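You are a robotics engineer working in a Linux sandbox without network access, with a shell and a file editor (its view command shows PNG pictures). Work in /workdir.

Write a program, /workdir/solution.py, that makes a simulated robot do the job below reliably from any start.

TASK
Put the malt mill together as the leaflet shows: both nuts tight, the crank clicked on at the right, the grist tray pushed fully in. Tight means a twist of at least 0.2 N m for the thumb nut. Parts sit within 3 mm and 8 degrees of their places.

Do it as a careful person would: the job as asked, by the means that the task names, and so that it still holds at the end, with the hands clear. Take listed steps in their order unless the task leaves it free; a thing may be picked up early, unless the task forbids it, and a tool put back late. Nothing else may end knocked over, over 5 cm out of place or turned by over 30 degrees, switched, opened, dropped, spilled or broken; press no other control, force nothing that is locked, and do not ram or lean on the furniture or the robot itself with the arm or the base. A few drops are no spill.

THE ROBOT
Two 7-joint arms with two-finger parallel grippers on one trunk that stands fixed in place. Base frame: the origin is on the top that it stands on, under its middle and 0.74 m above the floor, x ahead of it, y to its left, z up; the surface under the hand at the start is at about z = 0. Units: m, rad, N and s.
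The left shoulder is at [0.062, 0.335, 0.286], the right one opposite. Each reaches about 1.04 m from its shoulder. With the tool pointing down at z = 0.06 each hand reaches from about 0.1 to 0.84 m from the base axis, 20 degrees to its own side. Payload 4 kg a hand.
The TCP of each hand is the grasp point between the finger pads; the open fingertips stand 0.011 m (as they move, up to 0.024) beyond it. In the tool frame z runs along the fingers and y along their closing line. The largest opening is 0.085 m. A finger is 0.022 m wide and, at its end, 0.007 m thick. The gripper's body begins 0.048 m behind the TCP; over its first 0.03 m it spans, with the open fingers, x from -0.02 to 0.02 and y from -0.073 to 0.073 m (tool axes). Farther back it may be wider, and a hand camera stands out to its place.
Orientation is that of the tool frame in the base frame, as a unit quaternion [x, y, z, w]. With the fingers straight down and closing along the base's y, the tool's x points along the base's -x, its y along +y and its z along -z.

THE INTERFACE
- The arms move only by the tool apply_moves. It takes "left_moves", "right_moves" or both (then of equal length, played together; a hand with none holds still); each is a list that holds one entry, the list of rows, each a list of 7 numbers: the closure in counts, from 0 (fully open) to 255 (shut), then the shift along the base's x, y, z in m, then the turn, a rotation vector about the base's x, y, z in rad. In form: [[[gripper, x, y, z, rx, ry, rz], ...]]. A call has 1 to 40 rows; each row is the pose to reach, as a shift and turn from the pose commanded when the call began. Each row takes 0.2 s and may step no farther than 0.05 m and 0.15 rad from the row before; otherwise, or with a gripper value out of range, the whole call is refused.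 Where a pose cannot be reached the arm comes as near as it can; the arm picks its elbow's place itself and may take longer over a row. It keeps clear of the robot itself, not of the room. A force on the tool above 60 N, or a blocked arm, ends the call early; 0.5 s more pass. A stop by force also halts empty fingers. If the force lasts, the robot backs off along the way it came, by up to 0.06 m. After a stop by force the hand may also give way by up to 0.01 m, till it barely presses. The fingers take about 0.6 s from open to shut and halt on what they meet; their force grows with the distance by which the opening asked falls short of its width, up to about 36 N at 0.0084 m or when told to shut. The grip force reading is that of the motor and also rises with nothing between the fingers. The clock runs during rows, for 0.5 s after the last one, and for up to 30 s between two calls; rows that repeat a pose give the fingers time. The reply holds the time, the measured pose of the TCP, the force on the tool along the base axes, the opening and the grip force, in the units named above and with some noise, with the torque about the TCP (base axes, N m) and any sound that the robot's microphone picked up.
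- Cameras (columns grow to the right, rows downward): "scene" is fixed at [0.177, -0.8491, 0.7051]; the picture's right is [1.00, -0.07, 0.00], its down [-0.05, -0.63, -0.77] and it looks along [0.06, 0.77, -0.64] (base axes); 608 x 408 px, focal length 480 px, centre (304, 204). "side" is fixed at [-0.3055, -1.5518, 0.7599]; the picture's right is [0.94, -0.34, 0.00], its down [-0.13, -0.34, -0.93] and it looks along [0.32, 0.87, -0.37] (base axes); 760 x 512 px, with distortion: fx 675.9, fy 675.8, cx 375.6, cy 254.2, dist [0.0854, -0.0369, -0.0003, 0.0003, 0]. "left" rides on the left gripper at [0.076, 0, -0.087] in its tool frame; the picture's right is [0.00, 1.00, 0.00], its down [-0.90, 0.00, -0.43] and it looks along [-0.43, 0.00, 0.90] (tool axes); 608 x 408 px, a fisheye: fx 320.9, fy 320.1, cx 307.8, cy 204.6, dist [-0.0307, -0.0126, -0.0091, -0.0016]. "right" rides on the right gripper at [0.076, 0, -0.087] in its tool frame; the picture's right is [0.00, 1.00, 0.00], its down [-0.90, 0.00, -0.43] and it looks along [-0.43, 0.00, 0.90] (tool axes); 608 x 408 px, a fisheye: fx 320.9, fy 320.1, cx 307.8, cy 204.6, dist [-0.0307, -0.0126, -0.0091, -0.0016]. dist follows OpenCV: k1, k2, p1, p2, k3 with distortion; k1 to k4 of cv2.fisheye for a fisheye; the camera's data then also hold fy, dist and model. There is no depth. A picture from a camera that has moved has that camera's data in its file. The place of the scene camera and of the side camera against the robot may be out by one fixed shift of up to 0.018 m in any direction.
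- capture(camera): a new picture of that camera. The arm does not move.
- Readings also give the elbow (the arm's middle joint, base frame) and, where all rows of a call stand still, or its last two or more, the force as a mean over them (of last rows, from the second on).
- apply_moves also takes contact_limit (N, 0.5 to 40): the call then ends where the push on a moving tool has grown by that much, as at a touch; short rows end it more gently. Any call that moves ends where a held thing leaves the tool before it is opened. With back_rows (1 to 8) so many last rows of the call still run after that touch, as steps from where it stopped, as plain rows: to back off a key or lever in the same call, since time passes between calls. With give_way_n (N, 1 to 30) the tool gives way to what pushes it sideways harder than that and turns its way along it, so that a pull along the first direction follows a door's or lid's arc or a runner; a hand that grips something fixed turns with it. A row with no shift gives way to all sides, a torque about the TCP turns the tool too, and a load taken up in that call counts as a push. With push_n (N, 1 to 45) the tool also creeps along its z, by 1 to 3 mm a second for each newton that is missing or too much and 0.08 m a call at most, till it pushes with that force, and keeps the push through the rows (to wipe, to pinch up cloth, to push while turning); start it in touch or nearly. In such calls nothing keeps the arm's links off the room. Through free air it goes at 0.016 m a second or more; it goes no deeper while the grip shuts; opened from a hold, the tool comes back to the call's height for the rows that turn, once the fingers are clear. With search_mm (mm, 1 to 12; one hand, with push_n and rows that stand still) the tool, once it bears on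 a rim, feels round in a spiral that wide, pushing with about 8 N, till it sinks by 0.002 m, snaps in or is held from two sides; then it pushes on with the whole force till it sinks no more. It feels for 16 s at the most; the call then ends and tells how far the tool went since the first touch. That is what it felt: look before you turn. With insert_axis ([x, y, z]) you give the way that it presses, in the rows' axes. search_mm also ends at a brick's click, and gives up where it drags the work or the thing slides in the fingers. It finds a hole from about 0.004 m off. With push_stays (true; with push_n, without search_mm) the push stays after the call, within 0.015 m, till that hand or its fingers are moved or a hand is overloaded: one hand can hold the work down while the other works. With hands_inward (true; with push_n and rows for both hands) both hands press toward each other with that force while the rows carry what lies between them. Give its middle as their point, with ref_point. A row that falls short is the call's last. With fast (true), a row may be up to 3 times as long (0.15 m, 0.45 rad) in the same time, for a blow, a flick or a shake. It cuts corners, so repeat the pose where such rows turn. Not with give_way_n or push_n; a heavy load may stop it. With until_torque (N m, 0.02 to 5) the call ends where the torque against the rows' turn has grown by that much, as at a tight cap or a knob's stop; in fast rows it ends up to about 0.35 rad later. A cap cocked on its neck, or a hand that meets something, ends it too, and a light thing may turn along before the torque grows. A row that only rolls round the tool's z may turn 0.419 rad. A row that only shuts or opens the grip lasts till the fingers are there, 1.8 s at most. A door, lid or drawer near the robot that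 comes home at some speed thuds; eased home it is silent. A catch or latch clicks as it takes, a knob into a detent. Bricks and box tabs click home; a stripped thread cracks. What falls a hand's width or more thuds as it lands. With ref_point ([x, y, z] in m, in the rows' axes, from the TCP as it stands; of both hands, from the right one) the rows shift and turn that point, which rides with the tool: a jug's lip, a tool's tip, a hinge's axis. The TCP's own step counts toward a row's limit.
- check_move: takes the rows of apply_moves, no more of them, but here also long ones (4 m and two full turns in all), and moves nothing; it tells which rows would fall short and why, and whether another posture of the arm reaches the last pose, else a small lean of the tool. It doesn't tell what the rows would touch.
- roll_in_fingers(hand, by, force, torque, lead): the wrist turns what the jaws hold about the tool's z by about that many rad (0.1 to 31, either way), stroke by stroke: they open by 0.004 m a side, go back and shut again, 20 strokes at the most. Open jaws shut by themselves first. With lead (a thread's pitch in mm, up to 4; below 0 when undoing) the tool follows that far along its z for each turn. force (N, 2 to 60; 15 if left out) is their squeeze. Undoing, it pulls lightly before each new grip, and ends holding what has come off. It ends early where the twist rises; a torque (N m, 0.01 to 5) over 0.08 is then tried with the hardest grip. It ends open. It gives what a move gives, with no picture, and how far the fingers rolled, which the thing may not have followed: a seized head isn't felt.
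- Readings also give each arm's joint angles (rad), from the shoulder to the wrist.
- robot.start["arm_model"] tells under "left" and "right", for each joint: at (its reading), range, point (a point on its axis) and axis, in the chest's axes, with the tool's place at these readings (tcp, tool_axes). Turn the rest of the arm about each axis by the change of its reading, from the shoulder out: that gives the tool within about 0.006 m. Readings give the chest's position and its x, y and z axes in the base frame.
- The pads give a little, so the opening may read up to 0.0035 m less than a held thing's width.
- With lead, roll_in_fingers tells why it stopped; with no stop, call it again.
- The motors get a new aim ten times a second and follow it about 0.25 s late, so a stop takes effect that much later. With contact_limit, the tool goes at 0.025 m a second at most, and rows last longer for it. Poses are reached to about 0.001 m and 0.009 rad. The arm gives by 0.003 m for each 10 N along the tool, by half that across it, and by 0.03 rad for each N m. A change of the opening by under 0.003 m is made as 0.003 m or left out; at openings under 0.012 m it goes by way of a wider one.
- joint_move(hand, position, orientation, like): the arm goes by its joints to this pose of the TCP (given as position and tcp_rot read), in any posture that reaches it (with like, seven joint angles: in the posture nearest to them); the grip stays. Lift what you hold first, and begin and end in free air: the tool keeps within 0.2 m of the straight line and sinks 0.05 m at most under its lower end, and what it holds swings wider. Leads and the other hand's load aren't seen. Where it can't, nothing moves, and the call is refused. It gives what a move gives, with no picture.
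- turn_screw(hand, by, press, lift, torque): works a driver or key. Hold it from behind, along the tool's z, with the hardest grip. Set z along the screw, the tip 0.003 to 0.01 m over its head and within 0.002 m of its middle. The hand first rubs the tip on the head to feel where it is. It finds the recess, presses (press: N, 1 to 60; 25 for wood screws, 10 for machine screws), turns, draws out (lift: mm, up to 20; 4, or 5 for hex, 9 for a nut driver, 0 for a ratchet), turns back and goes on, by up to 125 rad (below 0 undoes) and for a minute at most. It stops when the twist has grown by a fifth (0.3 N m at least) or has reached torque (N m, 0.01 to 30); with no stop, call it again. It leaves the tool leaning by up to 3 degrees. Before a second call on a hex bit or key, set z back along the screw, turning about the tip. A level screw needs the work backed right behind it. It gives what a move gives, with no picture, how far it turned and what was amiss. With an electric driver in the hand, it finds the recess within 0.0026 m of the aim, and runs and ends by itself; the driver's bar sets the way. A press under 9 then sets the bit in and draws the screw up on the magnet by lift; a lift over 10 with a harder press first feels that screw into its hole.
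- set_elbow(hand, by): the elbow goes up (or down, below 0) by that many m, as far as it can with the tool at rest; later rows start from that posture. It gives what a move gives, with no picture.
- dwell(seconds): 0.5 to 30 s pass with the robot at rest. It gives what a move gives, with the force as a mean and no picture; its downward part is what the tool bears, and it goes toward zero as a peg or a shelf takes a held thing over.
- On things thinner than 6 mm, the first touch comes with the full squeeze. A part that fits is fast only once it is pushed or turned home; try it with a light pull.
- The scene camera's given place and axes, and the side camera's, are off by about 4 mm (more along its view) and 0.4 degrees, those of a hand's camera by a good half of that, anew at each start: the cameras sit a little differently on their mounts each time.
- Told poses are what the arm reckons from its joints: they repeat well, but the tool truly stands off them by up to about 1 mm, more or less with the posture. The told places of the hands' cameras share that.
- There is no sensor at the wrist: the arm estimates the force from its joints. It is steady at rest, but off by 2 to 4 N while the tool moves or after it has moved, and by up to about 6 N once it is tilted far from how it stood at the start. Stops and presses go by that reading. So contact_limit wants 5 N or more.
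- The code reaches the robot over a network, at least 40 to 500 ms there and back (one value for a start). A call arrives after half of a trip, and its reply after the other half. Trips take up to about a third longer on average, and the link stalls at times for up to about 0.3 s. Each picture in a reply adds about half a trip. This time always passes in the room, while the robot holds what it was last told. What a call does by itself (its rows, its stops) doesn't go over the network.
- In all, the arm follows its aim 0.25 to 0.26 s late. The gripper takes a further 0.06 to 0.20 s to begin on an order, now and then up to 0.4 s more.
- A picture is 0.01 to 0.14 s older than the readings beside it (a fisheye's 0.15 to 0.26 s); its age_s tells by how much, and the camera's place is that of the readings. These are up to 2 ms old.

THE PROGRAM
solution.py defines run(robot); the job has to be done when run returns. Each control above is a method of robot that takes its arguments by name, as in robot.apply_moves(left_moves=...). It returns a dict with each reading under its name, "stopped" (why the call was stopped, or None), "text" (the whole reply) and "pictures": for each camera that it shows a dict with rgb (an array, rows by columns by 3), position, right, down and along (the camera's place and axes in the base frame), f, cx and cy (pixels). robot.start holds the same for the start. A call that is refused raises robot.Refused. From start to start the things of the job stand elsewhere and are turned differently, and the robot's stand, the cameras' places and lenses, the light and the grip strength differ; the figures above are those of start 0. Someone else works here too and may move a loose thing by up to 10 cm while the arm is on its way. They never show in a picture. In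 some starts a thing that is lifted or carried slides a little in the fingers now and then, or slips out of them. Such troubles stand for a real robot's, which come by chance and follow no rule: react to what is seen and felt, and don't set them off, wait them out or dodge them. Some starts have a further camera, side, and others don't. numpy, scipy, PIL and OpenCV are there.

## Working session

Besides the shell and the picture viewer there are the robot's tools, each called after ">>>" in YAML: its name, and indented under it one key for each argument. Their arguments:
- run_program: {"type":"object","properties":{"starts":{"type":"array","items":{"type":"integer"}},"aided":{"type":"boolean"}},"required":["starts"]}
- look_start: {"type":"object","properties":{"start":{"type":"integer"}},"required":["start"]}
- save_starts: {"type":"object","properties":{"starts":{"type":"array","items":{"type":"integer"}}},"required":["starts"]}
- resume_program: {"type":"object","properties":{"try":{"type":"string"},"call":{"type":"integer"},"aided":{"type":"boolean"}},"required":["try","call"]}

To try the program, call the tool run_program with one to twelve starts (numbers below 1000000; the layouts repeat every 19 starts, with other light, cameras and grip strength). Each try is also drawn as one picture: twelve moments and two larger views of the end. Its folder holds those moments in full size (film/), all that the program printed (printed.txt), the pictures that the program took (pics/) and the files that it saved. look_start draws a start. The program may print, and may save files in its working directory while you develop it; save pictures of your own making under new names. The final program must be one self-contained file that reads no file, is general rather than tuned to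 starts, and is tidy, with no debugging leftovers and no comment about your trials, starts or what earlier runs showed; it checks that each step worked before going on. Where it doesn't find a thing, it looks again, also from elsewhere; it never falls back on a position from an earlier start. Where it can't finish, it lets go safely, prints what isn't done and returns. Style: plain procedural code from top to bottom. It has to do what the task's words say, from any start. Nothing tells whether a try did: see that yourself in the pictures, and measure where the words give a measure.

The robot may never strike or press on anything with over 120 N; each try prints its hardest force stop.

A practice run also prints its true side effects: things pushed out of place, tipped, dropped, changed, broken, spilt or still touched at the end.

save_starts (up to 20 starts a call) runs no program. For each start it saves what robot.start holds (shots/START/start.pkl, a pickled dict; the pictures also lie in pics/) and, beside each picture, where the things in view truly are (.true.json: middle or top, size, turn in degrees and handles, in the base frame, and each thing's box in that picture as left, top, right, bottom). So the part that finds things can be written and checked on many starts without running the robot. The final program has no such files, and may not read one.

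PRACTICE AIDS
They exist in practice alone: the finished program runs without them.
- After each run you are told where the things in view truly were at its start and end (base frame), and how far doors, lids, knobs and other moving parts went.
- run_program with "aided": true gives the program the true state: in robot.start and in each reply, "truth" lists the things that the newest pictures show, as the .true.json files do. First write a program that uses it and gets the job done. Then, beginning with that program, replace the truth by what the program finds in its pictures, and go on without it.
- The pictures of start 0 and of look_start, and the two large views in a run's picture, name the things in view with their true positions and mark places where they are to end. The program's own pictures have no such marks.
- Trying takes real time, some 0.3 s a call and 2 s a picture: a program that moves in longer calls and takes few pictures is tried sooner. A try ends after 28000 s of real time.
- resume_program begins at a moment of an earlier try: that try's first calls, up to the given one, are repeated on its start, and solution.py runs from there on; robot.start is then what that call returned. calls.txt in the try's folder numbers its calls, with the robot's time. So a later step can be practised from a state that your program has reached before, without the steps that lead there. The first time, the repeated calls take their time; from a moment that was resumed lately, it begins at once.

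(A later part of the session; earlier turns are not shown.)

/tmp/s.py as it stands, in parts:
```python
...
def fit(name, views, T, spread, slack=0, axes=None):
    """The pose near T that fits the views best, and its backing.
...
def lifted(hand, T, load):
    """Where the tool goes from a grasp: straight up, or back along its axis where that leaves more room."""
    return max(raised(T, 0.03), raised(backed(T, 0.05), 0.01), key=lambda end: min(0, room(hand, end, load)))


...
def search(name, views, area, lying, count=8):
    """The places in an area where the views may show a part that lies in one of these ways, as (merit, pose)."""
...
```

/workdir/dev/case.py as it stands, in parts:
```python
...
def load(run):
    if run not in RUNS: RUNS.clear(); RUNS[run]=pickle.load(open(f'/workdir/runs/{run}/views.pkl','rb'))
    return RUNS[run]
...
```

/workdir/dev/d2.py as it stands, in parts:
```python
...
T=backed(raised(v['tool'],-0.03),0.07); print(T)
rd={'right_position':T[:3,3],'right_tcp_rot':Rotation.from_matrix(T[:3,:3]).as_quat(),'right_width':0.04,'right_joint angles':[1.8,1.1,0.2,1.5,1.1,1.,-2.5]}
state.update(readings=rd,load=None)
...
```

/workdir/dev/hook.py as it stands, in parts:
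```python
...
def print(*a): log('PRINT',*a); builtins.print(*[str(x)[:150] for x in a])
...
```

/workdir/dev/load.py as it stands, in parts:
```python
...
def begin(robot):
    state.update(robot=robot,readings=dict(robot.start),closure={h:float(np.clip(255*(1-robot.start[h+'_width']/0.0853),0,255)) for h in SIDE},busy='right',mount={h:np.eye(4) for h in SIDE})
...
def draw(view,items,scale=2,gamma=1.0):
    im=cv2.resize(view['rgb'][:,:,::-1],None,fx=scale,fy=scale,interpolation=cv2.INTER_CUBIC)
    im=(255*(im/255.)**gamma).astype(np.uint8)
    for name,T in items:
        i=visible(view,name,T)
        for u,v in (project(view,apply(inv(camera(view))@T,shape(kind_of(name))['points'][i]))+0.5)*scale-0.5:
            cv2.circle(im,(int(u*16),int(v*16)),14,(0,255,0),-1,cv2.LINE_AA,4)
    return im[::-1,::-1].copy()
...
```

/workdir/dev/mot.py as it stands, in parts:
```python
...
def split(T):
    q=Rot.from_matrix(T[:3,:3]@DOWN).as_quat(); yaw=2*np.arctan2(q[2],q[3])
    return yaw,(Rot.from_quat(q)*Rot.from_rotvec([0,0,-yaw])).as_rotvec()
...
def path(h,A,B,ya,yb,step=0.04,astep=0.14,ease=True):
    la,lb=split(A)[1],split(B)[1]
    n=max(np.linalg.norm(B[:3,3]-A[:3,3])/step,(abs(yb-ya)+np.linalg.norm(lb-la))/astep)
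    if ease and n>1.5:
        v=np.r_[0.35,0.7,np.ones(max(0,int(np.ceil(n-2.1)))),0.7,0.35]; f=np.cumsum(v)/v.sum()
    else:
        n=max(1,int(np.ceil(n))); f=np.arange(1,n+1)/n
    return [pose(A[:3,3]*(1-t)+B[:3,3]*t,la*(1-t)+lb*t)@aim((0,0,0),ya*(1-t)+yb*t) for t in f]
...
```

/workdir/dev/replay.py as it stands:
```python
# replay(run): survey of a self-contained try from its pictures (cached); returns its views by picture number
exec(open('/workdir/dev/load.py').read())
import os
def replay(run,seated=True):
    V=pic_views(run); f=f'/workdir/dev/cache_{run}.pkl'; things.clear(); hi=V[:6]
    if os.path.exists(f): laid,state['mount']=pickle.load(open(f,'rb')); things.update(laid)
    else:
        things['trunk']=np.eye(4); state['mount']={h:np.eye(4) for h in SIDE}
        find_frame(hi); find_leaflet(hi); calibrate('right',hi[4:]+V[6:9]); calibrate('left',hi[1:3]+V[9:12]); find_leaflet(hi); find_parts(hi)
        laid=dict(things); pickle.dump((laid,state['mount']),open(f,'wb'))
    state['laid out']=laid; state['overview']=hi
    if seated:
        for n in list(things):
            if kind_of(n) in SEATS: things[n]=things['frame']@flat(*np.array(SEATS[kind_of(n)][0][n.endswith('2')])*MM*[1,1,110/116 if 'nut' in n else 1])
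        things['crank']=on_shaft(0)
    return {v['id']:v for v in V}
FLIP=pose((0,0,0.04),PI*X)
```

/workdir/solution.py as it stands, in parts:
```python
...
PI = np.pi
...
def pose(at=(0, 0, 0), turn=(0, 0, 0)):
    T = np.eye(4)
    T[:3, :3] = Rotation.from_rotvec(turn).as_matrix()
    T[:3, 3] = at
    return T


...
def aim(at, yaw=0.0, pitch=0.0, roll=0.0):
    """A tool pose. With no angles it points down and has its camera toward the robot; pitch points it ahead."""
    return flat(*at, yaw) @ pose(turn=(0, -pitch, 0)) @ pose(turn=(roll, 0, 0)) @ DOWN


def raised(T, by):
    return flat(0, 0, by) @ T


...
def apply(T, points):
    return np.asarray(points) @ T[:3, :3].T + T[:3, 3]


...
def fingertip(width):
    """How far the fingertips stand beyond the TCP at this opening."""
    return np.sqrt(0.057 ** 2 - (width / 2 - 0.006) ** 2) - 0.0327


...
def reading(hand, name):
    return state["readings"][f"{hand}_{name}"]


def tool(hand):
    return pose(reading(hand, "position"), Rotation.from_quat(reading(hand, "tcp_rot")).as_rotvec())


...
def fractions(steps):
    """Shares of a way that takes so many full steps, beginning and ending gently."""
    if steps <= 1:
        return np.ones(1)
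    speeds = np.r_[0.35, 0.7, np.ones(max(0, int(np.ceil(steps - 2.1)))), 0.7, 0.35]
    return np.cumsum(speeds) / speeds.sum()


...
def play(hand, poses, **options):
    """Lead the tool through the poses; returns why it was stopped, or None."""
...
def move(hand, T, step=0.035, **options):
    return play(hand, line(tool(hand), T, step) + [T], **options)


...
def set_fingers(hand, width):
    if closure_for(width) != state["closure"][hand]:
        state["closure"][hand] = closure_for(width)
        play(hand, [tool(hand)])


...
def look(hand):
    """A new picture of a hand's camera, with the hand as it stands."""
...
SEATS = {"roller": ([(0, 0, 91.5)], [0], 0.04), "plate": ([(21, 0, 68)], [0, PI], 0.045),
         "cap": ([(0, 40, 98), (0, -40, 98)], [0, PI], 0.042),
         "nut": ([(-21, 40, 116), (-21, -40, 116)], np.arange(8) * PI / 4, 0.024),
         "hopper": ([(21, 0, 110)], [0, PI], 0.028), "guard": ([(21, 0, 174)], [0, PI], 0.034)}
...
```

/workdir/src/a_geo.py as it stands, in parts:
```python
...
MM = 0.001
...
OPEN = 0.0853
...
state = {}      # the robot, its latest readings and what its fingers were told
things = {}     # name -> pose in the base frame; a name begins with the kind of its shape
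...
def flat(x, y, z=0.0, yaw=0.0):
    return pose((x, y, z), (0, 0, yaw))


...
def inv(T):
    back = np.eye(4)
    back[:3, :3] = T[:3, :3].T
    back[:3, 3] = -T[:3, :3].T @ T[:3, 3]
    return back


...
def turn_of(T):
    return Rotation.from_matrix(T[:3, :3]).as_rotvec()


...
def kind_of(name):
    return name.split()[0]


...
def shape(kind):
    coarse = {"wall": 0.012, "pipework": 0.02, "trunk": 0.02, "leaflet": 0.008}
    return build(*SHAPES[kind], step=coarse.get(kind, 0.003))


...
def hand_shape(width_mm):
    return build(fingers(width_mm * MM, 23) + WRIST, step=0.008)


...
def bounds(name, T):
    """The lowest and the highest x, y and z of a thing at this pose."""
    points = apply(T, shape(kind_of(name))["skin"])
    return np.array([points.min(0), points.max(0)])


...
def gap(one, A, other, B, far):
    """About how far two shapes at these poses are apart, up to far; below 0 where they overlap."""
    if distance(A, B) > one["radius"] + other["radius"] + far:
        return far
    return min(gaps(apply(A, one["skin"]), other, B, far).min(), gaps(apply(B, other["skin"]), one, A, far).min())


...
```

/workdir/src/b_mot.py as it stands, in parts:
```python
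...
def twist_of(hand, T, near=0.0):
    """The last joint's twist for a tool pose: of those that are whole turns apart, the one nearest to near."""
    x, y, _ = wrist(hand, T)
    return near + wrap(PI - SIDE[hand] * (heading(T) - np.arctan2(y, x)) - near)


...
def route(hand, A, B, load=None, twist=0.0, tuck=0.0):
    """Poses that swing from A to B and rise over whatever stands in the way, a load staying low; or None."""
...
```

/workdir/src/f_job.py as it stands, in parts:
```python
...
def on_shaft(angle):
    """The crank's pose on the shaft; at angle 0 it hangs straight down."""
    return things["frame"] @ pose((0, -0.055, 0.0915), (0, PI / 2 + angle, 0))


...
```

View /workdir/pics/v.png

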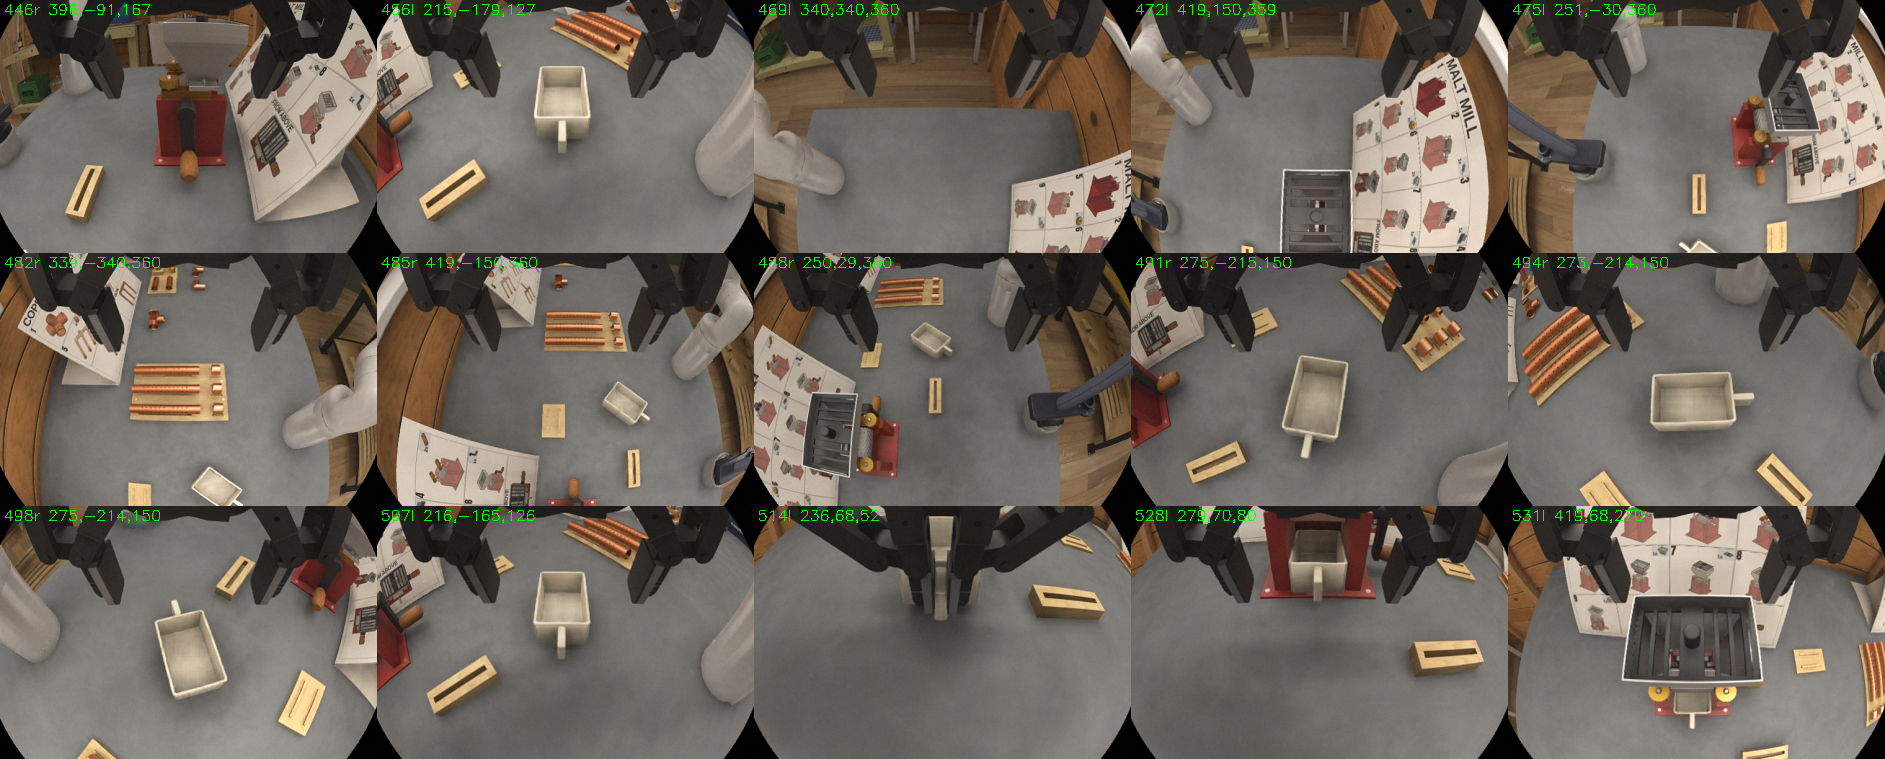

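```bash
cd /workdir; cat > /tmp/t42.py <<'EOF'
exec(open('/workdir/dev/replay.py').read())
V=replay('050_start262'); F=things['frame']; things['crank']=on_shaft(-0.047)
state.update(busy='left',load=None,readings={'left_width':0.008,'right_width':OPEN})
v=V[507]; del things['tray']
T=search('tray',[v],(0.2,0.35,-0.3,-0.15),[np.eye(4)],3)[0][1]; things['tray']=T; print(T[:3,3],turn_of(T))
take=v['tool']@flat(0,0,0.09); way={'tool':inv(T)@take,'width':0.008}; load={**way,'name':'tray'}
goal=F@flat(-0.027,0,0.013); above=flat(-0.072,0)@goal@way['tool']; print(above[:3,3],V[514]['tool'][:3,3])
P=route('left',lifted('left',take,load),above,load,twist_of('left',take))
for Q in P:
    L=Q@inv(way['tool'])
    print(Q[:3,3].round(3),'bottom',round(bounds('tray',L)[0,2],3),'front',bounds('tray',L)[1,0].round(3),{n:round(float(gap(shape('tray'),L,shape(kind_of(n)),things[n],0.05))/MM) for n in ('crank','frame','rack')},round(float(gap(hand_shape(8),Q,shape('crank'),things['crank'],0.05))/MM))
tiles=[]
for i,box_ in ((507,(0,150,200,400)),(528,(380,0,580,250)),(531,(380,150,580,400))):
    x0,y0,x1,y1=box_
    for a in (-0.047,-0.12):
        tiles.append(draw(V[i],[('crank',on_shaft(a))],scale=3)[3*y0:3*y1,3*x0:3*x1])
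cv2.imwrite('/workdir/pics/v.png',cv2.resize(np.vstack([np.hstack(tiles[0::2]),np.hstack(tiles[1::2])]),None,fx=0.8,fy=0.8,interpolation=cv2.INTER_AREA))
EOF
python3 /tmp/t42.py
```

```text
[ 0.2791 -0.2141  0.    ] [ 0.     0.    -0.685]
[0.2361 0.0669 0.051 ] [0.2365 0.0684 0.0516]
[ 0.23  -0.176  0.078] bottom 0.04 front 0.332 {'crank': 50, 'frame': 50, 'rack': 41} 50
[ 0.231 -0.165  0.078] bottom 0.04 front 0.335 {'crank': 50, 'frame': 50, 'rack': 33} 50
[ 0.234 -0.144  0.079] bottom 0.04 front 0.34 {'crank': 50, 'frame': 50, 'rack': 25} 50
[ 0.237 -0.114  0.079] bottom 0.04 front 0.346 {'crank': 50, 'frame': 50, 'rack': 25} 50
[ 0.239 -0.083  0.079] bottom 0.04 front 0.35 {'crank': 50, 'frame': 50, 'rack': 26} 50
[ 0.24  -0.053  0.079] bottom 0.04 front 0.352 {'crank': 30, 'frame': 47, 'rack': 25} 50
[ 0.241 -0.023  0.079] bottom 0.04 front 0.352 {'crank': 28, 'frame': 34, 'rack': 25} 50
[0.24  0.007 0.079] bottom 0.04 front 0.351 {'crank': 36, 'frame': 8, 'rack': 25} 50
[0.239 0.036 0.079] bottom 0.04 front 0.348 {'crank': 40, 'frame': 12, 'rack': 25} 50
[0.237 0.057 0.078] bottom 0.04 front 0.345 {'crank': 43, 'frame': 15, 'rack': 45} 50
[0.236 0.067 0.078] bottom 0.04 front 0.343 {'crank': 43, 'frame': 16, 'rack': 50} 50
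[0.236 0.067 0.051] bottom 0.013 front 0.343 {'crank': 43, 'frame': 9, 'rack': 50} 50
```

View /workdir/pics/v.png

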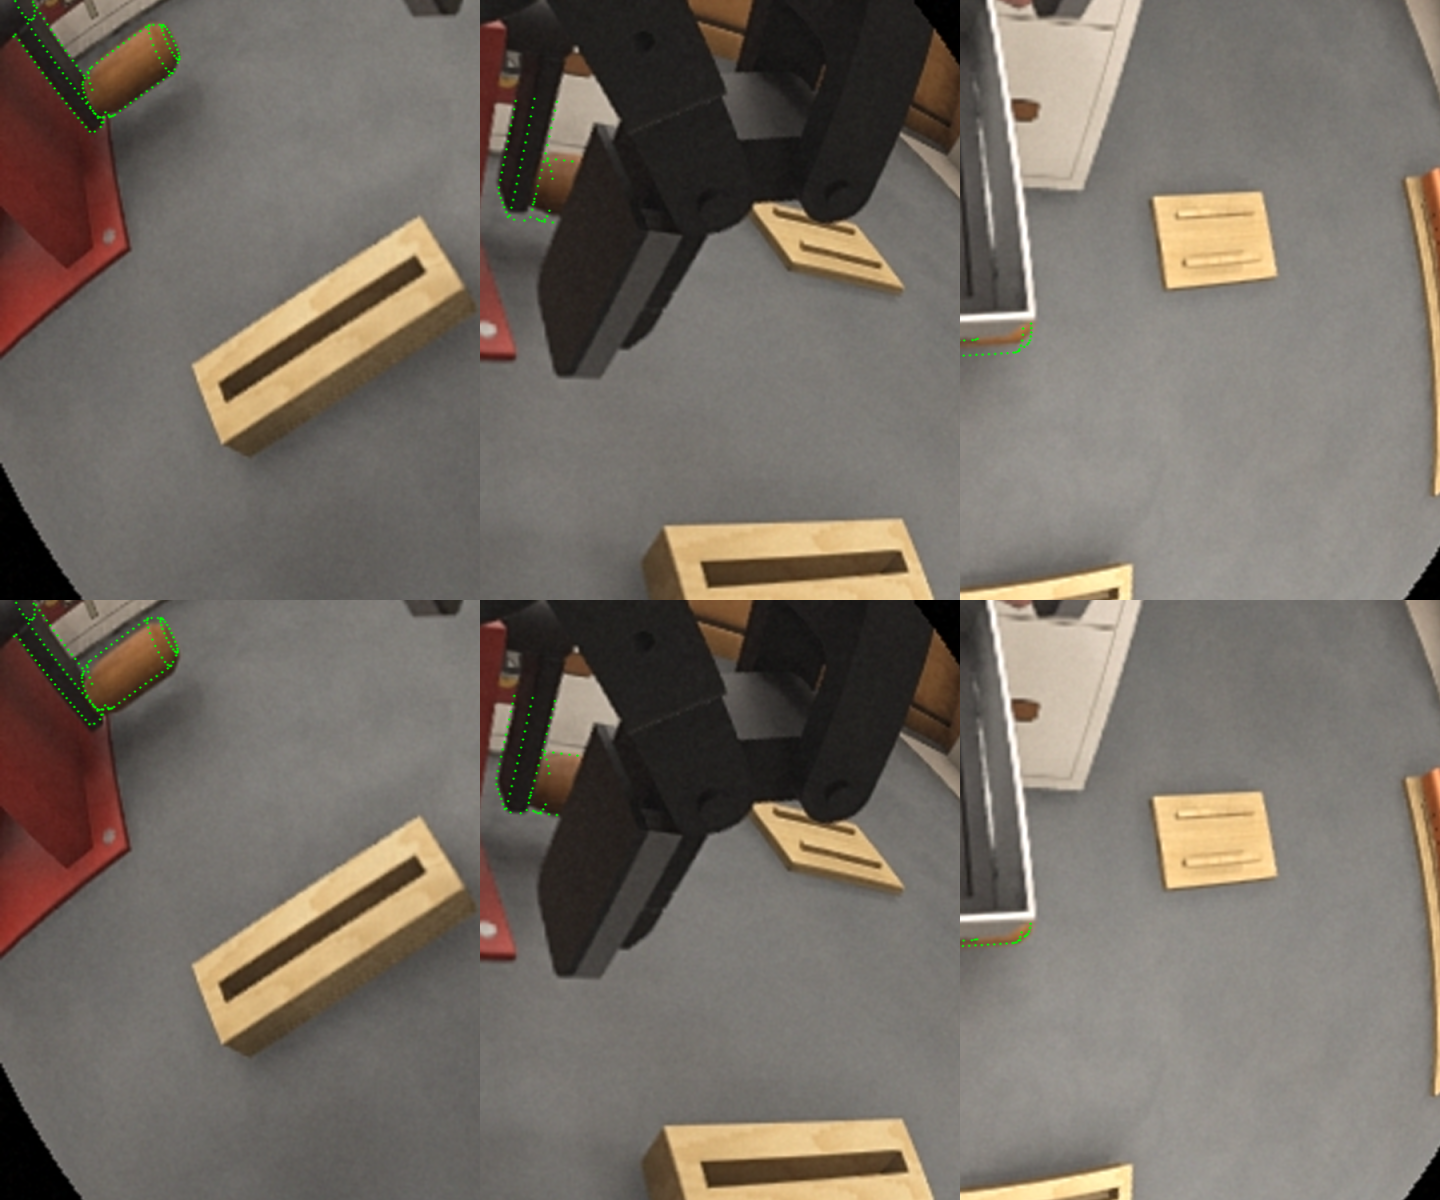

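```bash
cd /workdir; cat > /tmp/t43.py <<'EOF'
exec(open('/workdir/dev/replay.py').read())
import sys
for run in sys.argv[1:]:
    V=replay(run); F=things['frame']; out=[]
    for i,v in V.items():
        p=(inv(F)@v['tool'])[:3,3]
        hang=v['hand']=='right' and abs(p[0])<0.01 and abs(p[1]+0.16)<0.01 and abs(p[2]-0.168)<0.008
        seat=abs(p[0]+0.12)<0.012 and abs(p[1])<0.01 and 0.06<p[2]<0.09
        if hang or seat:
            T,b=max((fit('crank',[v],on_shaft(a),[MM,2*MM,MM,0,0.1,0],6,on_shaft(0)) for a in np.linspace(-0.3,0.3,13)),key=lambda f:f[1])
            out.append(('H' if hang else 'S')+f"{turn_of(inv(on_shaft(0))@T)[1]:+.3f}")
    print(run,*out,flush=True)
EOF
ls -d runs/049_* runs/050_* runs/047_* runs/048_* | sed 's/runs.//' > /tmp/list; (timeout 560 python3 /tmp/t43.py $(sed -n '1~2p' /tmp/list) & timeout 560 python3 /tmp/t43.py $(sed -n '2~2p' /tmp/list); wait) | sort
```

```text
047_start233 H+0.099 H-0.053 H-0.102 H-0.109 H-0.087 S-0.100
047_start234 H+0.176 H+0.108 H-0.050 S-0.055
047_start235 H+0.176 H+0.062 H-0.073 H+0.026 S+0.018
047_start237 H+0.199 H-0.046 H+0.042 S+0.038
047_start238 H+0.205 H-0.051 H-0.076 H-0.087 H+0.057 S-0.007
047_start239 H+0.131 H-0.001 S+0.006
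047_start240 H+0.160 H-0.062 H-0.119 H-0.115 H-0.068 S-0.055
047_start241 H+0.227 H-0.028 S-0.032
047_start242 H+0.197 H-0.032 S-0.011
047_start243 H+0.116 H-0.037 S-0.064
047_start244 H+0.205 H-0.038 S-0.041
047_start245 H+0.156 H+0.055 H+0.052 S+0.045
048_start246 H+0.138 H+0.101 H+0.026 S+0.042
048_start247 H+0.190 H-0.025 S-0.024
048_start248 H+0.052 H+0.052 H+0.049 S+0.055
048_start249 H+0.206 H-0.055 H-0.066 H-0.067 H+0.071 S+0.052
048_start250 H+0.018 S+0.019
048_start251 H+0.067 H+0.060 H+0.060 S+0.080
048_start255 H+0.170 H+0.068 H-0.086 H+0.013
048_start257 H+0.101 H-0.002 S+0.007
048_start263 H+0.193 H-0.031 S-0.022
048_start265 H+0.076 H-0.020 S-0.009
048_start266 H+0.039 S-0.006 S-0.010
048_start268 H+0.181 H-0.022 S-0.029
049_start252 H+0.144 H-0.051 H-0.049 S-0.046
049_start253 H+0.178 H+0.020 S+0.041
049_start254 H+0.186 H-0.031 S-0.040
049_start256 H+0.075 H-0.008 S-0.030
049_start259 H+0.109 H-0.060 H-0.049 S-0.041
049_start274 H+0.173 H+0.070 H-0.075 H+0.016 S+0.004
049_start276 H+0.180 H-0.021 S-0.030
049_start278 H+0.193 H-0.047 H-0.050 S-0.034
049_start284 H+0.002 S-0.000
049_start293 H+0.107 H-0.037 S-0.054
049_start303 H-0.034 S-0.027
```

```bash
cd /workdir; cat > /tmp/t44.py <<'EOF'
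exec(open('/workdir/dev/replay.py').read())
import sys
for run in sys.argv[1:]:
    V=replay(run); F=things['frame']; lead=0; prev=None
    for i,v in V.items():
        p=(inv(F)@v['tool'])[:3,3]
        if v['hand']=='right' and abs(p[0])<0.01 and abs(p[1]+0.16)<0.01 and abs(p[2]-0.168)<0.008:
            T,b=max((fit('crank',[v],on_shaft(a),[MM,2*MM,MM,0,0.1,0],6,on_shaft(0)) for a in np.linspace(-0.3,0.3,7)),key=lambda f:f[1])
            a=turn_of(inv(on_shaft(0))@T)[1]; hub=(T-on_shaft(0))[0,3]/MM
            if prev is not None: print(run,f'{prev[0]:+.3f} {lead:+.3f} {a:+.3f} {a-lead:+.3f} {prev[1]:+.1f} {p[0]/MM:+.1f}',flush=True)
            prev=a,hub; lead=np.clip(lead-np.copysign(0.035,a),-0.1,0.1)
EOF
(timeout 560 python3 /tmp/t44.py $(sed -n '1~2p' /tmp/list) & timeout 560 python3 /tmp/t44.py $(sed -n '2~2p' /tmp/list); wait) | sort -s -k1,1 > /tmp/hang.txt; python3 - <<'EOF'
import numpy as np
L=[l.split() for l in open('/tmp/hang.txt')]; D=np.array([l[1:] for l in L],float)
prev,lead,a,err,hub,px=D.T
for nm,A in (('hub',np.c_[hub,np.ones(len(D))]),('hub,prev',np.c_[hub,np.clip(prev,-.1,.1),np.ones(len(D))]),('hub,prev,lead,px',np.c_[hub,np.clip(prev,-.1,.1),lead,px,np.ones(len(D))])):
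    c=np.linalg.lstsq(A,err,rcond=None)[0]; print(nm,c.round(4),'rms',np.std(err-A@c).round(4),'raw',np.std(err).round(4),len(D))
EOF
cat /tmp/hang.txt | sed 's/_start/ /'
```

```text
hub [0.0217 0.0054] rms 0.0756 raw 0.0799 84
hub,prev [ 0.0066  0.5926 -0.0189] rms 0.0615 raw 0.0799 84
hub,prev,lead,px [ 4.7000e-03  2.0850e-01 -1.0628e+00 -9.0000e-04 -2.9100e-02] rms 0.0549 raw 0.0799 84
047 233 +0.099 -0.035 -0.053 -0.018 -0.0 +0.5
047 233 -0.053 +0.000 -0.102 -0.102 -0.3 +0.3
047 233 -0.102 +0.035 -0.109 -0.144 -0.2 +0.5
047 233 -0.109 +0.070 -0.087 -0.157 +0.0 +0.3
047 234 +0.176 -0.035 +0.108 +0.143 +1.6 -0.0
047 234 +0.108 -0.070 -0.051 +0.019 +2.3 -0.0
047 235 +0.176 -0.035 +0.061 +0.096 -0.2 +0.4
047 235 +0.061 -0.070 -0.074 -0.004 +0.1 +0.5
047 235 -0.074 -0.035 +0.025 +0.060 -0.5 +0.1
047 237 +0.199 -0.035 -0.046 -0.011 -0.9 -0.8
047 237 -0.046 +0.000 +0.042 +0.042 -1.4 -0.6
047 238 +0.205 -0.035 -0.051 -0.016 -0.0 +0.6
047 238 -0.051 +0.000 -0.078 -0.078 +0.1 -0.0
047 238 -0.078 +0.035 -0.087 -0.122 -0.4 +1.0
047 238 -0.087 +0.070 +0.057 -0.013 -0.3 +0.1
047 239 +0.131 -0.035 -0.001 +0.034 +1.5 +0.8
047 240 +0.160 -0.035 -0.062 -0.027 -1.9 -0.6
047 240 -0.062 +0.000 -0.118 -0.118 -1.9 -1.0
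047 240 -0.118 +0.035 -0.115 -0.150 -2.1 -1.0
047 240 -0.115 +0.070 -0.068 -0.138 -2.0 -0.6
047 241 +0.227 -0.035 -0.028 +0.007 +0.4 +0.1
047 242 +0.196 -0.035 -0.032 +0.003 +1.1 -0.0
047 243 +0.116 -0.035 -0.037 -0.002 +0.7 +0.3
047 244 +0.205 -0.035 -0.038 -0.003 -0.1 -0.3
047 245 +0.156 -0.035 +0.055 +0.090 -1.4 -0.1
047 245 +0.055 -0.070 +0.052 +0.122 -0.6 -0.3
048 246 +0.138 -0.035 +0.101 +0.136 -1.6 -1.0
048 246 +0.101 -0.070 +0.025 +0.095 -1.1 -0.8
048 247 +0.190 -0.035 -0.025 +0.010 +0.3 -0.4
048 248 +0.053 -0.035 +0.051 +0.086 -0.3 -0.0
048 248 +0.051 -0.070 +0.048 +0.118 -0.4 -0.6
048 249 +0.206 -0.035 -0.054 -0.019 -1.3 -1.7
048 249 -0.054 +0.000 -0.066 -0.066 -1.7 -1.3
048 249 -0.066 +0.035 -0.067 -0.102 -1.7 -0.8
048 249 -0.067 +0.070 +0.071 +0.001 -1.4 -0.7
048 251 +0.067 -0.035 +0.060 +0.095 +0.5 -0.2
048 251 +0.060 -0.070 +0.059 +0.129 +0.6 +0.6
048 255 +0.171 -0.035 +0.068 +0.103 -0.7 -0.9
048 255 +0.068 -0.070 -0.086 -0.016 -0.5 -0.6
048 255 -0.086 -0.035 +0.013 +0.048 -1.0 -1.0
048 257 +0.101 -0.035 -0.002 +0.033 -0.6 -1.0
048 263 +0.193 -0.035 -0.031 +0.004 +0.8 +0.7
048 265 +0.075 -0.035 -0.020 +0.015 -0.9 -0.8
048 268 +0.181 -0.035 -0.022 +0.013 +2.4 +0.9
049 252 +0.144 -0.035 -0.051 -0.016 +0.4 +1.1
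049 252 -0.051 +0.000 -0.048 -0.048 +0.0 +0.6
049 253 +0.178 -0.035 +0.020 +0.055 -0.8 -0.6
049 254 +0.185 -0.035 -0.031 +0.004 -0.8 -0.3
049 256 +0.075 -0.035 -0.008 +0.027 +1.0 +0.9
049 259 +0.109 -0.035 -0.060 -0.025 -1.9 -0.1
049 259 -0.060 +0.000 -0.049 -0.049 -1.3 -0.6
049 274 +0.173 -0.035 +0.069 +0.104 -0.3 +0.3
049 274 +0.069 -0.070 -0.075 -0.005 +0.0 +0.7
049 274 -0.075 -0.035 +0.016 +0.051 -0.4 +0.3
049 276 +0.182 -0.035 -0.021 +0.014 +1.8 +0.8
049 278 +0.193 -0.035 -0.047 -0.012 -1.2 +0.2
049 278 -0.047 +0.000 -0.050 -0.050 -1.1 -0.9
049 293 +0.107 -0.035 -0.037 -0.002 +0.4 +1.0
049 312 +0.252 -0.035 -0.056 -0.021 +0.4 -0.3
049 312 -0.056 +0.000 -0.094 -0.094 -0.1 -0.3
049 312 -0.094 +0.035 -0.080 -0.115 -0.5 +0.1
049 312 -0.080 +0.070 -0.046 -0.116 -0.5 +0.3
050 258 +0.184 -0.035 -0.025 +0.010 +1.6 +1.1
050 260 +0.182 -0.035 -0.046 -0.011 -0.7 -0.4
050 260 -0.046 +0.000 -0.093 -0.093 -0.3 +0.4
050 260 -0.093 +0.035 -0.111 -0.146 -0.6 +0.2
050 260 -0.111 +0.070 -0.105 -0.175 -0.6 +0.0
050 260 -0.105 +0.100 -0.019 -0.119 -0.3 +0.9
050 261 +0.162 -0.035 -0.039 -0.004 -0.1 -0.7
050 262 +0.184 -0.035 +0.067 +0.102 -2.5 -1.0
050 262 +0.067 -0.070 -0.077 -0.007 -1.9 -1.3
050 262 -0.077 -0.035 -0.047 -0.012 -2.5 -1.2
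050 264 +0.219 -0.035 -0.038 -0.003 -0.4 -1.2
050 267 +0.179 -0.035 -0.042 -0.007 -0.8 +0.2
050 270 +0.177 -0.035 +0.084 +0.119 +2.1 +0.8
050 270 +0.084 -0.070 -0.059 +0.011 +2.7 +0.9
050 273 +0.178 -0.035 +0.078 +0.113 +0.7 +0.9
050 273 +0.078 -0.070 -0.080 -0.010 +0.7 +0.7
050 273 -0.080 -0.035 +0.011 +0.046 +0.4 +1.4
050 282 +0.137 -0.035 -0.042 -0.007 +0.8 +0.0
050 285 +0.101 -0.035 +0.096 +0.131 +1.1 +1.4
050 285 +0.096 -0.070 +0.097 +0.167 +2.9 +0.9
050 285 +0.097 -0.100 +0.031 +0.131 +2.5 +0.8
050 287 +0.110 -0.035 -0.027 +0.008 +0.9 +0.1
```

```bash
cd /workdir; cat > /tmp/t45.py <<'EOF'
exec(open('/workdir/dev/replay.py').read())
run='050_start260'; V=replay(run); F=things['frame']
caps=[l.split()[0] for l in open(f'/workdir/runs/{run}/calls.txt') if 'capture' in l]
for c,(i,v) in zip(caps,V.items()):
    p=(inv(F)@v['tool'])[:3,3]
    if v['hand']=='right' and abs(p[0])<0.01 and abs(p[1]+0.16)<0.01: print(c,i,p)
print(len(caps),len(V))
EOF
python3 /tmp/t45.py; cat > dev/hang2.py <<'EOF'
exec(open('/workdir/dev/replay.py').read())
def round_handle(angle, pitch=0.35, lean=0.15):
    handle = pose(apply(on_shaft(angle), (0.06, -0.045, 0)), lean * Y)
    return handle @ aim((0, 0, 0), PI / 2, pitch) @ flat(0, 0, 0.005 - fingertip(0.022))
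def run(robot):
    things.clear(); laid,mount=pickle.load(open('/workdir/dev/cache_050_start260.pkl','rb')); things.update(laid)
    begin(robot); state.update(mount=mount,load=None); hand='right'; before=flat(0,-0.05,0.02)
    for n in list(things):
        if kind_of(n) in SEATS: things[n]=things['frame']@flat(*np.array(SEATS[kind_of(n)][0][n.endswith('2')])*MM*[1,1,110/116 if 'nut' in n else 1])
    lookout = raised(before @ round_handle(0, 0.55, 0), 0.1)
    def measure():
        view=look(hand)
        T,b=max((fit('crank',[view],on_shaft(a),[MM,2*MM,MM,0,0.1,0],6,on_shaft(0)) for a in np.linspace(-0.4,0.4,9)),key=lambda f:f[1])
        return turn_of(inv(on_shaft(0))@T)[1]
    angle=measure(); print('first',round(angle,3))
    for stops,w in PLAN:
        set_fingers(hand,0.045); move(hand,before@round_handle(angle)); s1=move(hand,round_handle(angle),0.005,contact_limit=10)
        set_fingers(hand,w); path=[angle,*stops]
        P=[round_handle(a+(b-a)*f) for a,b in zip(path,path[1:]) for f in fractions(abs(b-a)/0.08)]
        s2=play(hand,P+P[-1:],contact_limit=20); wd=reading(hand,'width')
        set_fingers(hand,0.045); move(hand,before@tool(hand),0.02); set_fingers(hand,OPEN); move(hand,lookout)
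        angle=measure(); print(stops,w,'->',round(angle,3),wd,bool(s1),bool(s2),flush=True)
D=(-0.25,0.2,-0.14,0.09,-0.05,0); E=(0.3,0); G=(-0.3,0); K=(0.2,)
PLAN=[(D,0.022),(K,0.022),(D,0.022),((-0.2,),0.022),(D,0.022),(D,0.022),(E,0.022),(G,0.022),(E,0.022),(G,0.022),(K,0.022),((0,),0.019),((-0.2,),0.022),((0,),0.019)]
EOF
echo "exec(open('/workdir/dev/hang2.py').read())" > solution.py
```

```text
345 391 [-0.0002 -0.1603  0.1682]
355 401 [-0.0004 -0.1606  0.1686]
365 411 [ 0.0004 -0.1607  0.1677]
375 422 [ 0.0002 -0.1604  0.1684]
385 432 [ 0.     -0.1613  0.1684]
395 442 [ 0.0009 -0.1597  0.1684]
52 52
```

```bash
cd /workdir; cat solution.py | head -5; cp solution.py dev/stub_hang2.py; cat src/*.py > /tmp/built.py; cmp /tmp/built.py dev/solution_049.py && echo same; cat dev/hang2.py; grep -n "def let_hang" -A60 src/f_job.py
```

```text
exec(open('/workdir/dev/hang2.py').read())
same
exec(open('/workdir/dev/replay.py').read())
def round_handle(angle, pitch=0.35, lean=0.15):
    handle = pose(apply(on_shaft(angle), (0.06, -0.045, 0)), lean * Y)
    return handle @ aim((0, 0, 0), PI / 2, pitch) @ flat(0, 0, 0.005 - fingertip(0.022))
def run(robot):
    things.clear(); laid,mount=pickle.load(open('/workdir/dev/cache_050_start260.pkl','rb')); things.update(laid)
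    begin(robot); state.update(mount=mount,load=None); hand='right'; before=flat(0,-0.05,0.02)
    for n in list(things):
        if kind_of(n) in SEATS: things[n]=things['frame']@flat(*np.array(SEATS[kind_of(n)][0][n.endswith('2')])*MM*[1,1,110/116 if 'nut' in n else 1])
    lookout = raised(before @ round_handle(0, 0.55, 0), 0.1)
    def measure():
        view=look(hand)
        T,b=max((fit('crank',[view],on_shaft(a),[MM,2*MM,MM,0,0.1,0],6,on_shaft(0)) for a in np.linspace(-0.4,0.4,9)),key=lambda f:f[1])
        return turn_of(inv(on_shaft(0))@T)[1]
    angle=measure(); print('first',round(angle,3))
    for stops,w in PLAN:
        set_fingers(hand,0.045); move(hand,before@round_handle(angle)); s1=move(hand,round_handle(angle),0.005,contact_limit=10)
        set_fingers(hand,w); path=[angle,*stops]
        P=[round_handle(a+(b-a)*f) for a,b in zip(path,path[1:]) for f in fractions(abs(b-a)/0.08)]
        s2=play(hand,P+P[-1:],contact_limit=20); wd=reading(hand,'width')
        set_fingers(hand,0.045); move(hand,before@tool(hand),0.02); set_fingers(hand,OPEN); move(hand,lookout)
        angle=measure(); print(stops,w,'->',round(angle,3),wd,bool(s1),bool(s2),flush=True)
D=(-0.25,0.2,-0.14,0.09,-0.05,0); E=(0.3,0); G=(-0.3,0); K=(0.2,)
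PLAN=[(D,0.022),(K,0.022),(D,0.022),((-0.2,),0.022),(D,0.022),(D,0.022),(E,0.022),(G,0.022),(E,0.022),(G,0.022),(K,0.022),((0,),0.019),((-0.2,),0.022),((0,),0.019)]
265:def let_hang(name):
266-    """Make sure that the crank is on the shaft, and ease its handle straight under it, as the leaflet shows it."""
267-    def round_handle(angle, pitch=0.35, lean=0.15):
268-        handle = pose(apply(on_shaft(angle), (0.06, -0.045, 0)), lean * Y)
269-        return handle @ aim((0, 0, 0), PI / 2, pitch) @ flat(0, 0, 0.005 - fingertip(0.022))
270-
271-    hand, before, lead = "right", flat(0, -0.05, 0.02), 0.0
272-    lookout = raised(before @ round_handle(0, 0.55, 0), 0.1)
273-    use(hand)
274-    set_fingers(hand, OPEN)
275-    travel(hand, lookout)
276-    for allowed in (0.045, 0.045, 0.06, 0.06, 0.09, 0.13, PI):
277-        view = look(hand)
278-        T, backing = max((fit(name, [view], on_shaft(angle), [MM, 2 * MM, MM, 0, 0.1, 0], 6, on_shaft(0))
279-                          for angle in np.linspace(-1.8, 1.8, 37)), key=lambda found: found[1])
280-        if backing < 0.2:
281-            raise Stuck("it is not seen on the shaft")
282-        things[name], angle = T, turn_of(inv(on_shaft(0)) @ T)[1]
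283-        if abs(angle) < allowed:
284-            return
285-        lead = np.clip(lead - np.copysign(0.035, angle), -0.1, 0.1)
286-        set_fingers(hand, 0.045)
287-        move(hand, before @ round_handle(angle))
288-        move(hand, round_handle(angle), 0.005, contact_limit=10)
289-        if distance(tool(hand), round_handle(angle)) < 5 * MM:
290-            set_fingers(hand, 0.022 if abs(angle) < 0.6 else 0.019)
291-            angles = angle + (lead - angle) * fractions(abs(lead - angle) / 0.08)
292-            play(hand, [round_handle(at) for at in (*angles, lead)], contact_limit=20)
293-            set_fingers(hand, 0.045)
294-        move(hand, before @ tool(hand), 0.02)
295-        set_fingers(hand, OPEN)
296-        move(hand, lookout)
297-
298-
299-def slide_in(name):
300-    """Set the tray into the frame's opening; less deep where the mill is too near for the hand to lean back."""
301-    stroke = 0.072 if things["frame"][0, 3] > 0.37 else 0.065
302-    off = -stroke * things["frame"][:3, 0]
303-    hand, goal = take(name, [(things["frame"] @ flat(stroke - 0.099, 0, 0.013), 0)], off)
304-    insert(hand, goal, off, beyond=0, aside=2.5 * MM)
305-    push(hand, tool(hand), -Z, 0.021)
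306-    release(hand, (-0.03, 0, 0.04))
307-
308-
309-def push_home(name):
310-    """Push the tray in with shut fingers till it stops, leaning away from the hopper on the way."""
311-    start, end = (things["frame"] @ aim((x, 0, 0.016), 0, pitch) @ flat(0, 0, -fingertip(0))
312-                  for x, pitch in ((-0.1245, 0), (-0.0795, 0.21)))
313-    hand = state["busy"]
314-    set_fingers(hand, 0)
315-    travel(hand, start)
316-    short = push(hand, end, things["frame"][:3, 0], limit=12)
317-    move(hand, flat(-0.035, 0, 0.04) @ end, 0.02)
318-    check_seat(hand, name, things["frame"] @ flat(0.001, 0, 0.004))
319-    if short > 3 * MM:
320-        raise Stuck("it stopped short")
321-
322-
323-def look_over(name):
324-    """Look at the hopper, which only rests on its pins. If it has come off, it and the guard have to be put back."""
325-    poses = [things["frame"] @ aim((0.021, 0, 0.27), yaw) for yaw in (0, 0.8, -0.8, 1.6, -1.6)]
```

>>> resume_program:
  try: "050_start260"
  call: 345

```text
start 260: the program ran to its end; ended at 1046 s after 141 calls; force stops 0; side effects: none; picture: runs/051_start260/film.png
truly, at the start (base frame, m): fluted roller middle [0.446, -0.291, 0.023], turned 180.0 degrees; crush plate middle [0.265, -0.16, 0.032], turned -90.0 degrees; bearing cap middle [0.293, 0.076, 0.006], turned 155.0 degrees; bearing cap middle [0.143, -0.015, 0.006], turned -150.0 degrees; hopper middle [0.433, 0.32, 0.042], turned 111.0 degrees; finger guard middle [0.165, 0.217, 0.014], turned 165.0 degrees; grist tray middle [0.321, -0.404, 0.02], turned -175.0 degrees; thumb nut middle [0.325, 0.166, 0.007], turned -10.0 degrees; thumb nut middle [0.43, 0.098, 0.007], turned 105.0 degrees; crank middle [0.233, -0.274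, 0.011], turned 31.0 degrees; leaflet middle [0.622, 0.036, 0.133], turned -88.0 degrees; drilled pipe middle [0.392, -0.494, 0.017], turned -90.0 degrees; drilled pipe middle [0.392, -0.544, 0.017], turned -90.0 degrees
truly, at the end (base frame, m): fluted roller middle [0.397, -0.04, 0.092], turned 180.0 degrees; crush plate middle [0.418, -0.031, 0.096], turned -90.0 degrees; bearing cap middle [0.397, 0.01, 0.104], turned -90.0 degrees; bearing cap middle [0.397, -0.07, 0.104], turned 90.0 degrees; hopper middle [0.418, -0.03, 0.152], turned -90.0 degrees; finger guard middle [0.417, -0.03, 0.188], turned 90.0 degrees; grist tray middle [0.321, -0.404, 0.02], turned -175.0 degrees; thumb nut middle [0.376, -0.07, 0.117], turned -54.0 degrees; thumb nut middle [0.376, 0.01, 0.117], turned 63.0 degrees; crank middle [0.397, -0.117, 0.062], turned 0.0 degrees; leaflet middle [0.622, 0.036, 0.133], turned -88.0 degrees; drilled pipe middle [0.392, -0.494, 0.017], turned -90.0 degrees; stop end middle [0.27, -0.495, 0.019], turned -90.0 degrees; drilled pipe middle [0.392, -0.544, 0.017], turned -90.0 degrees; stop end middle [0.27, -0.545, 0.019], turned -90.0 degrees; drilled pipe middle [0.392, -0.594, 0.017], turned -90.0 degrees
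first 0.181
(-0.25, 0.2, -0.14, 0.09, -0.05, 0) 0.022 -> -0.073 0.0224 False False
(0.2,) 0.022 -> 0.074 0.0224 False False
(-0.25, 0.2, -0.14, 0.09, -0.05, 0) 0.022 -> -0.071 0.0224 False False
(-0.2,) 0.022 -> -0.111 0.0224 False False
(-0.25, 0.2, -0.14, 0.09, -0.05, 0) 0.022 -> -0.073 0.0224 False False
(-0.25, 0.2, -0.14, 0.09, -0.05, 0) 0.022 -> -0.069 0.0224 False False
(0.3, 0) 0.022 -> -0.006 0.0224 False False
(-0.3, 0) 0.022 -> -0.114 0.0224 False False
(0.3, 0) 0.022 -> -0.009 0.0224 False False
(-0.3, 0) 0.022 -> -0.109 0.0224 False False
(0.2,) 0.022 -> 0.063 0.0224 False False
(0,) 0.019 -> 0.017 0.0217 False False
(-0.2,) 0.022 -> -0.112 0.0224 False False
(0,) 0.019 -> -0.041 0.0217 False False
```

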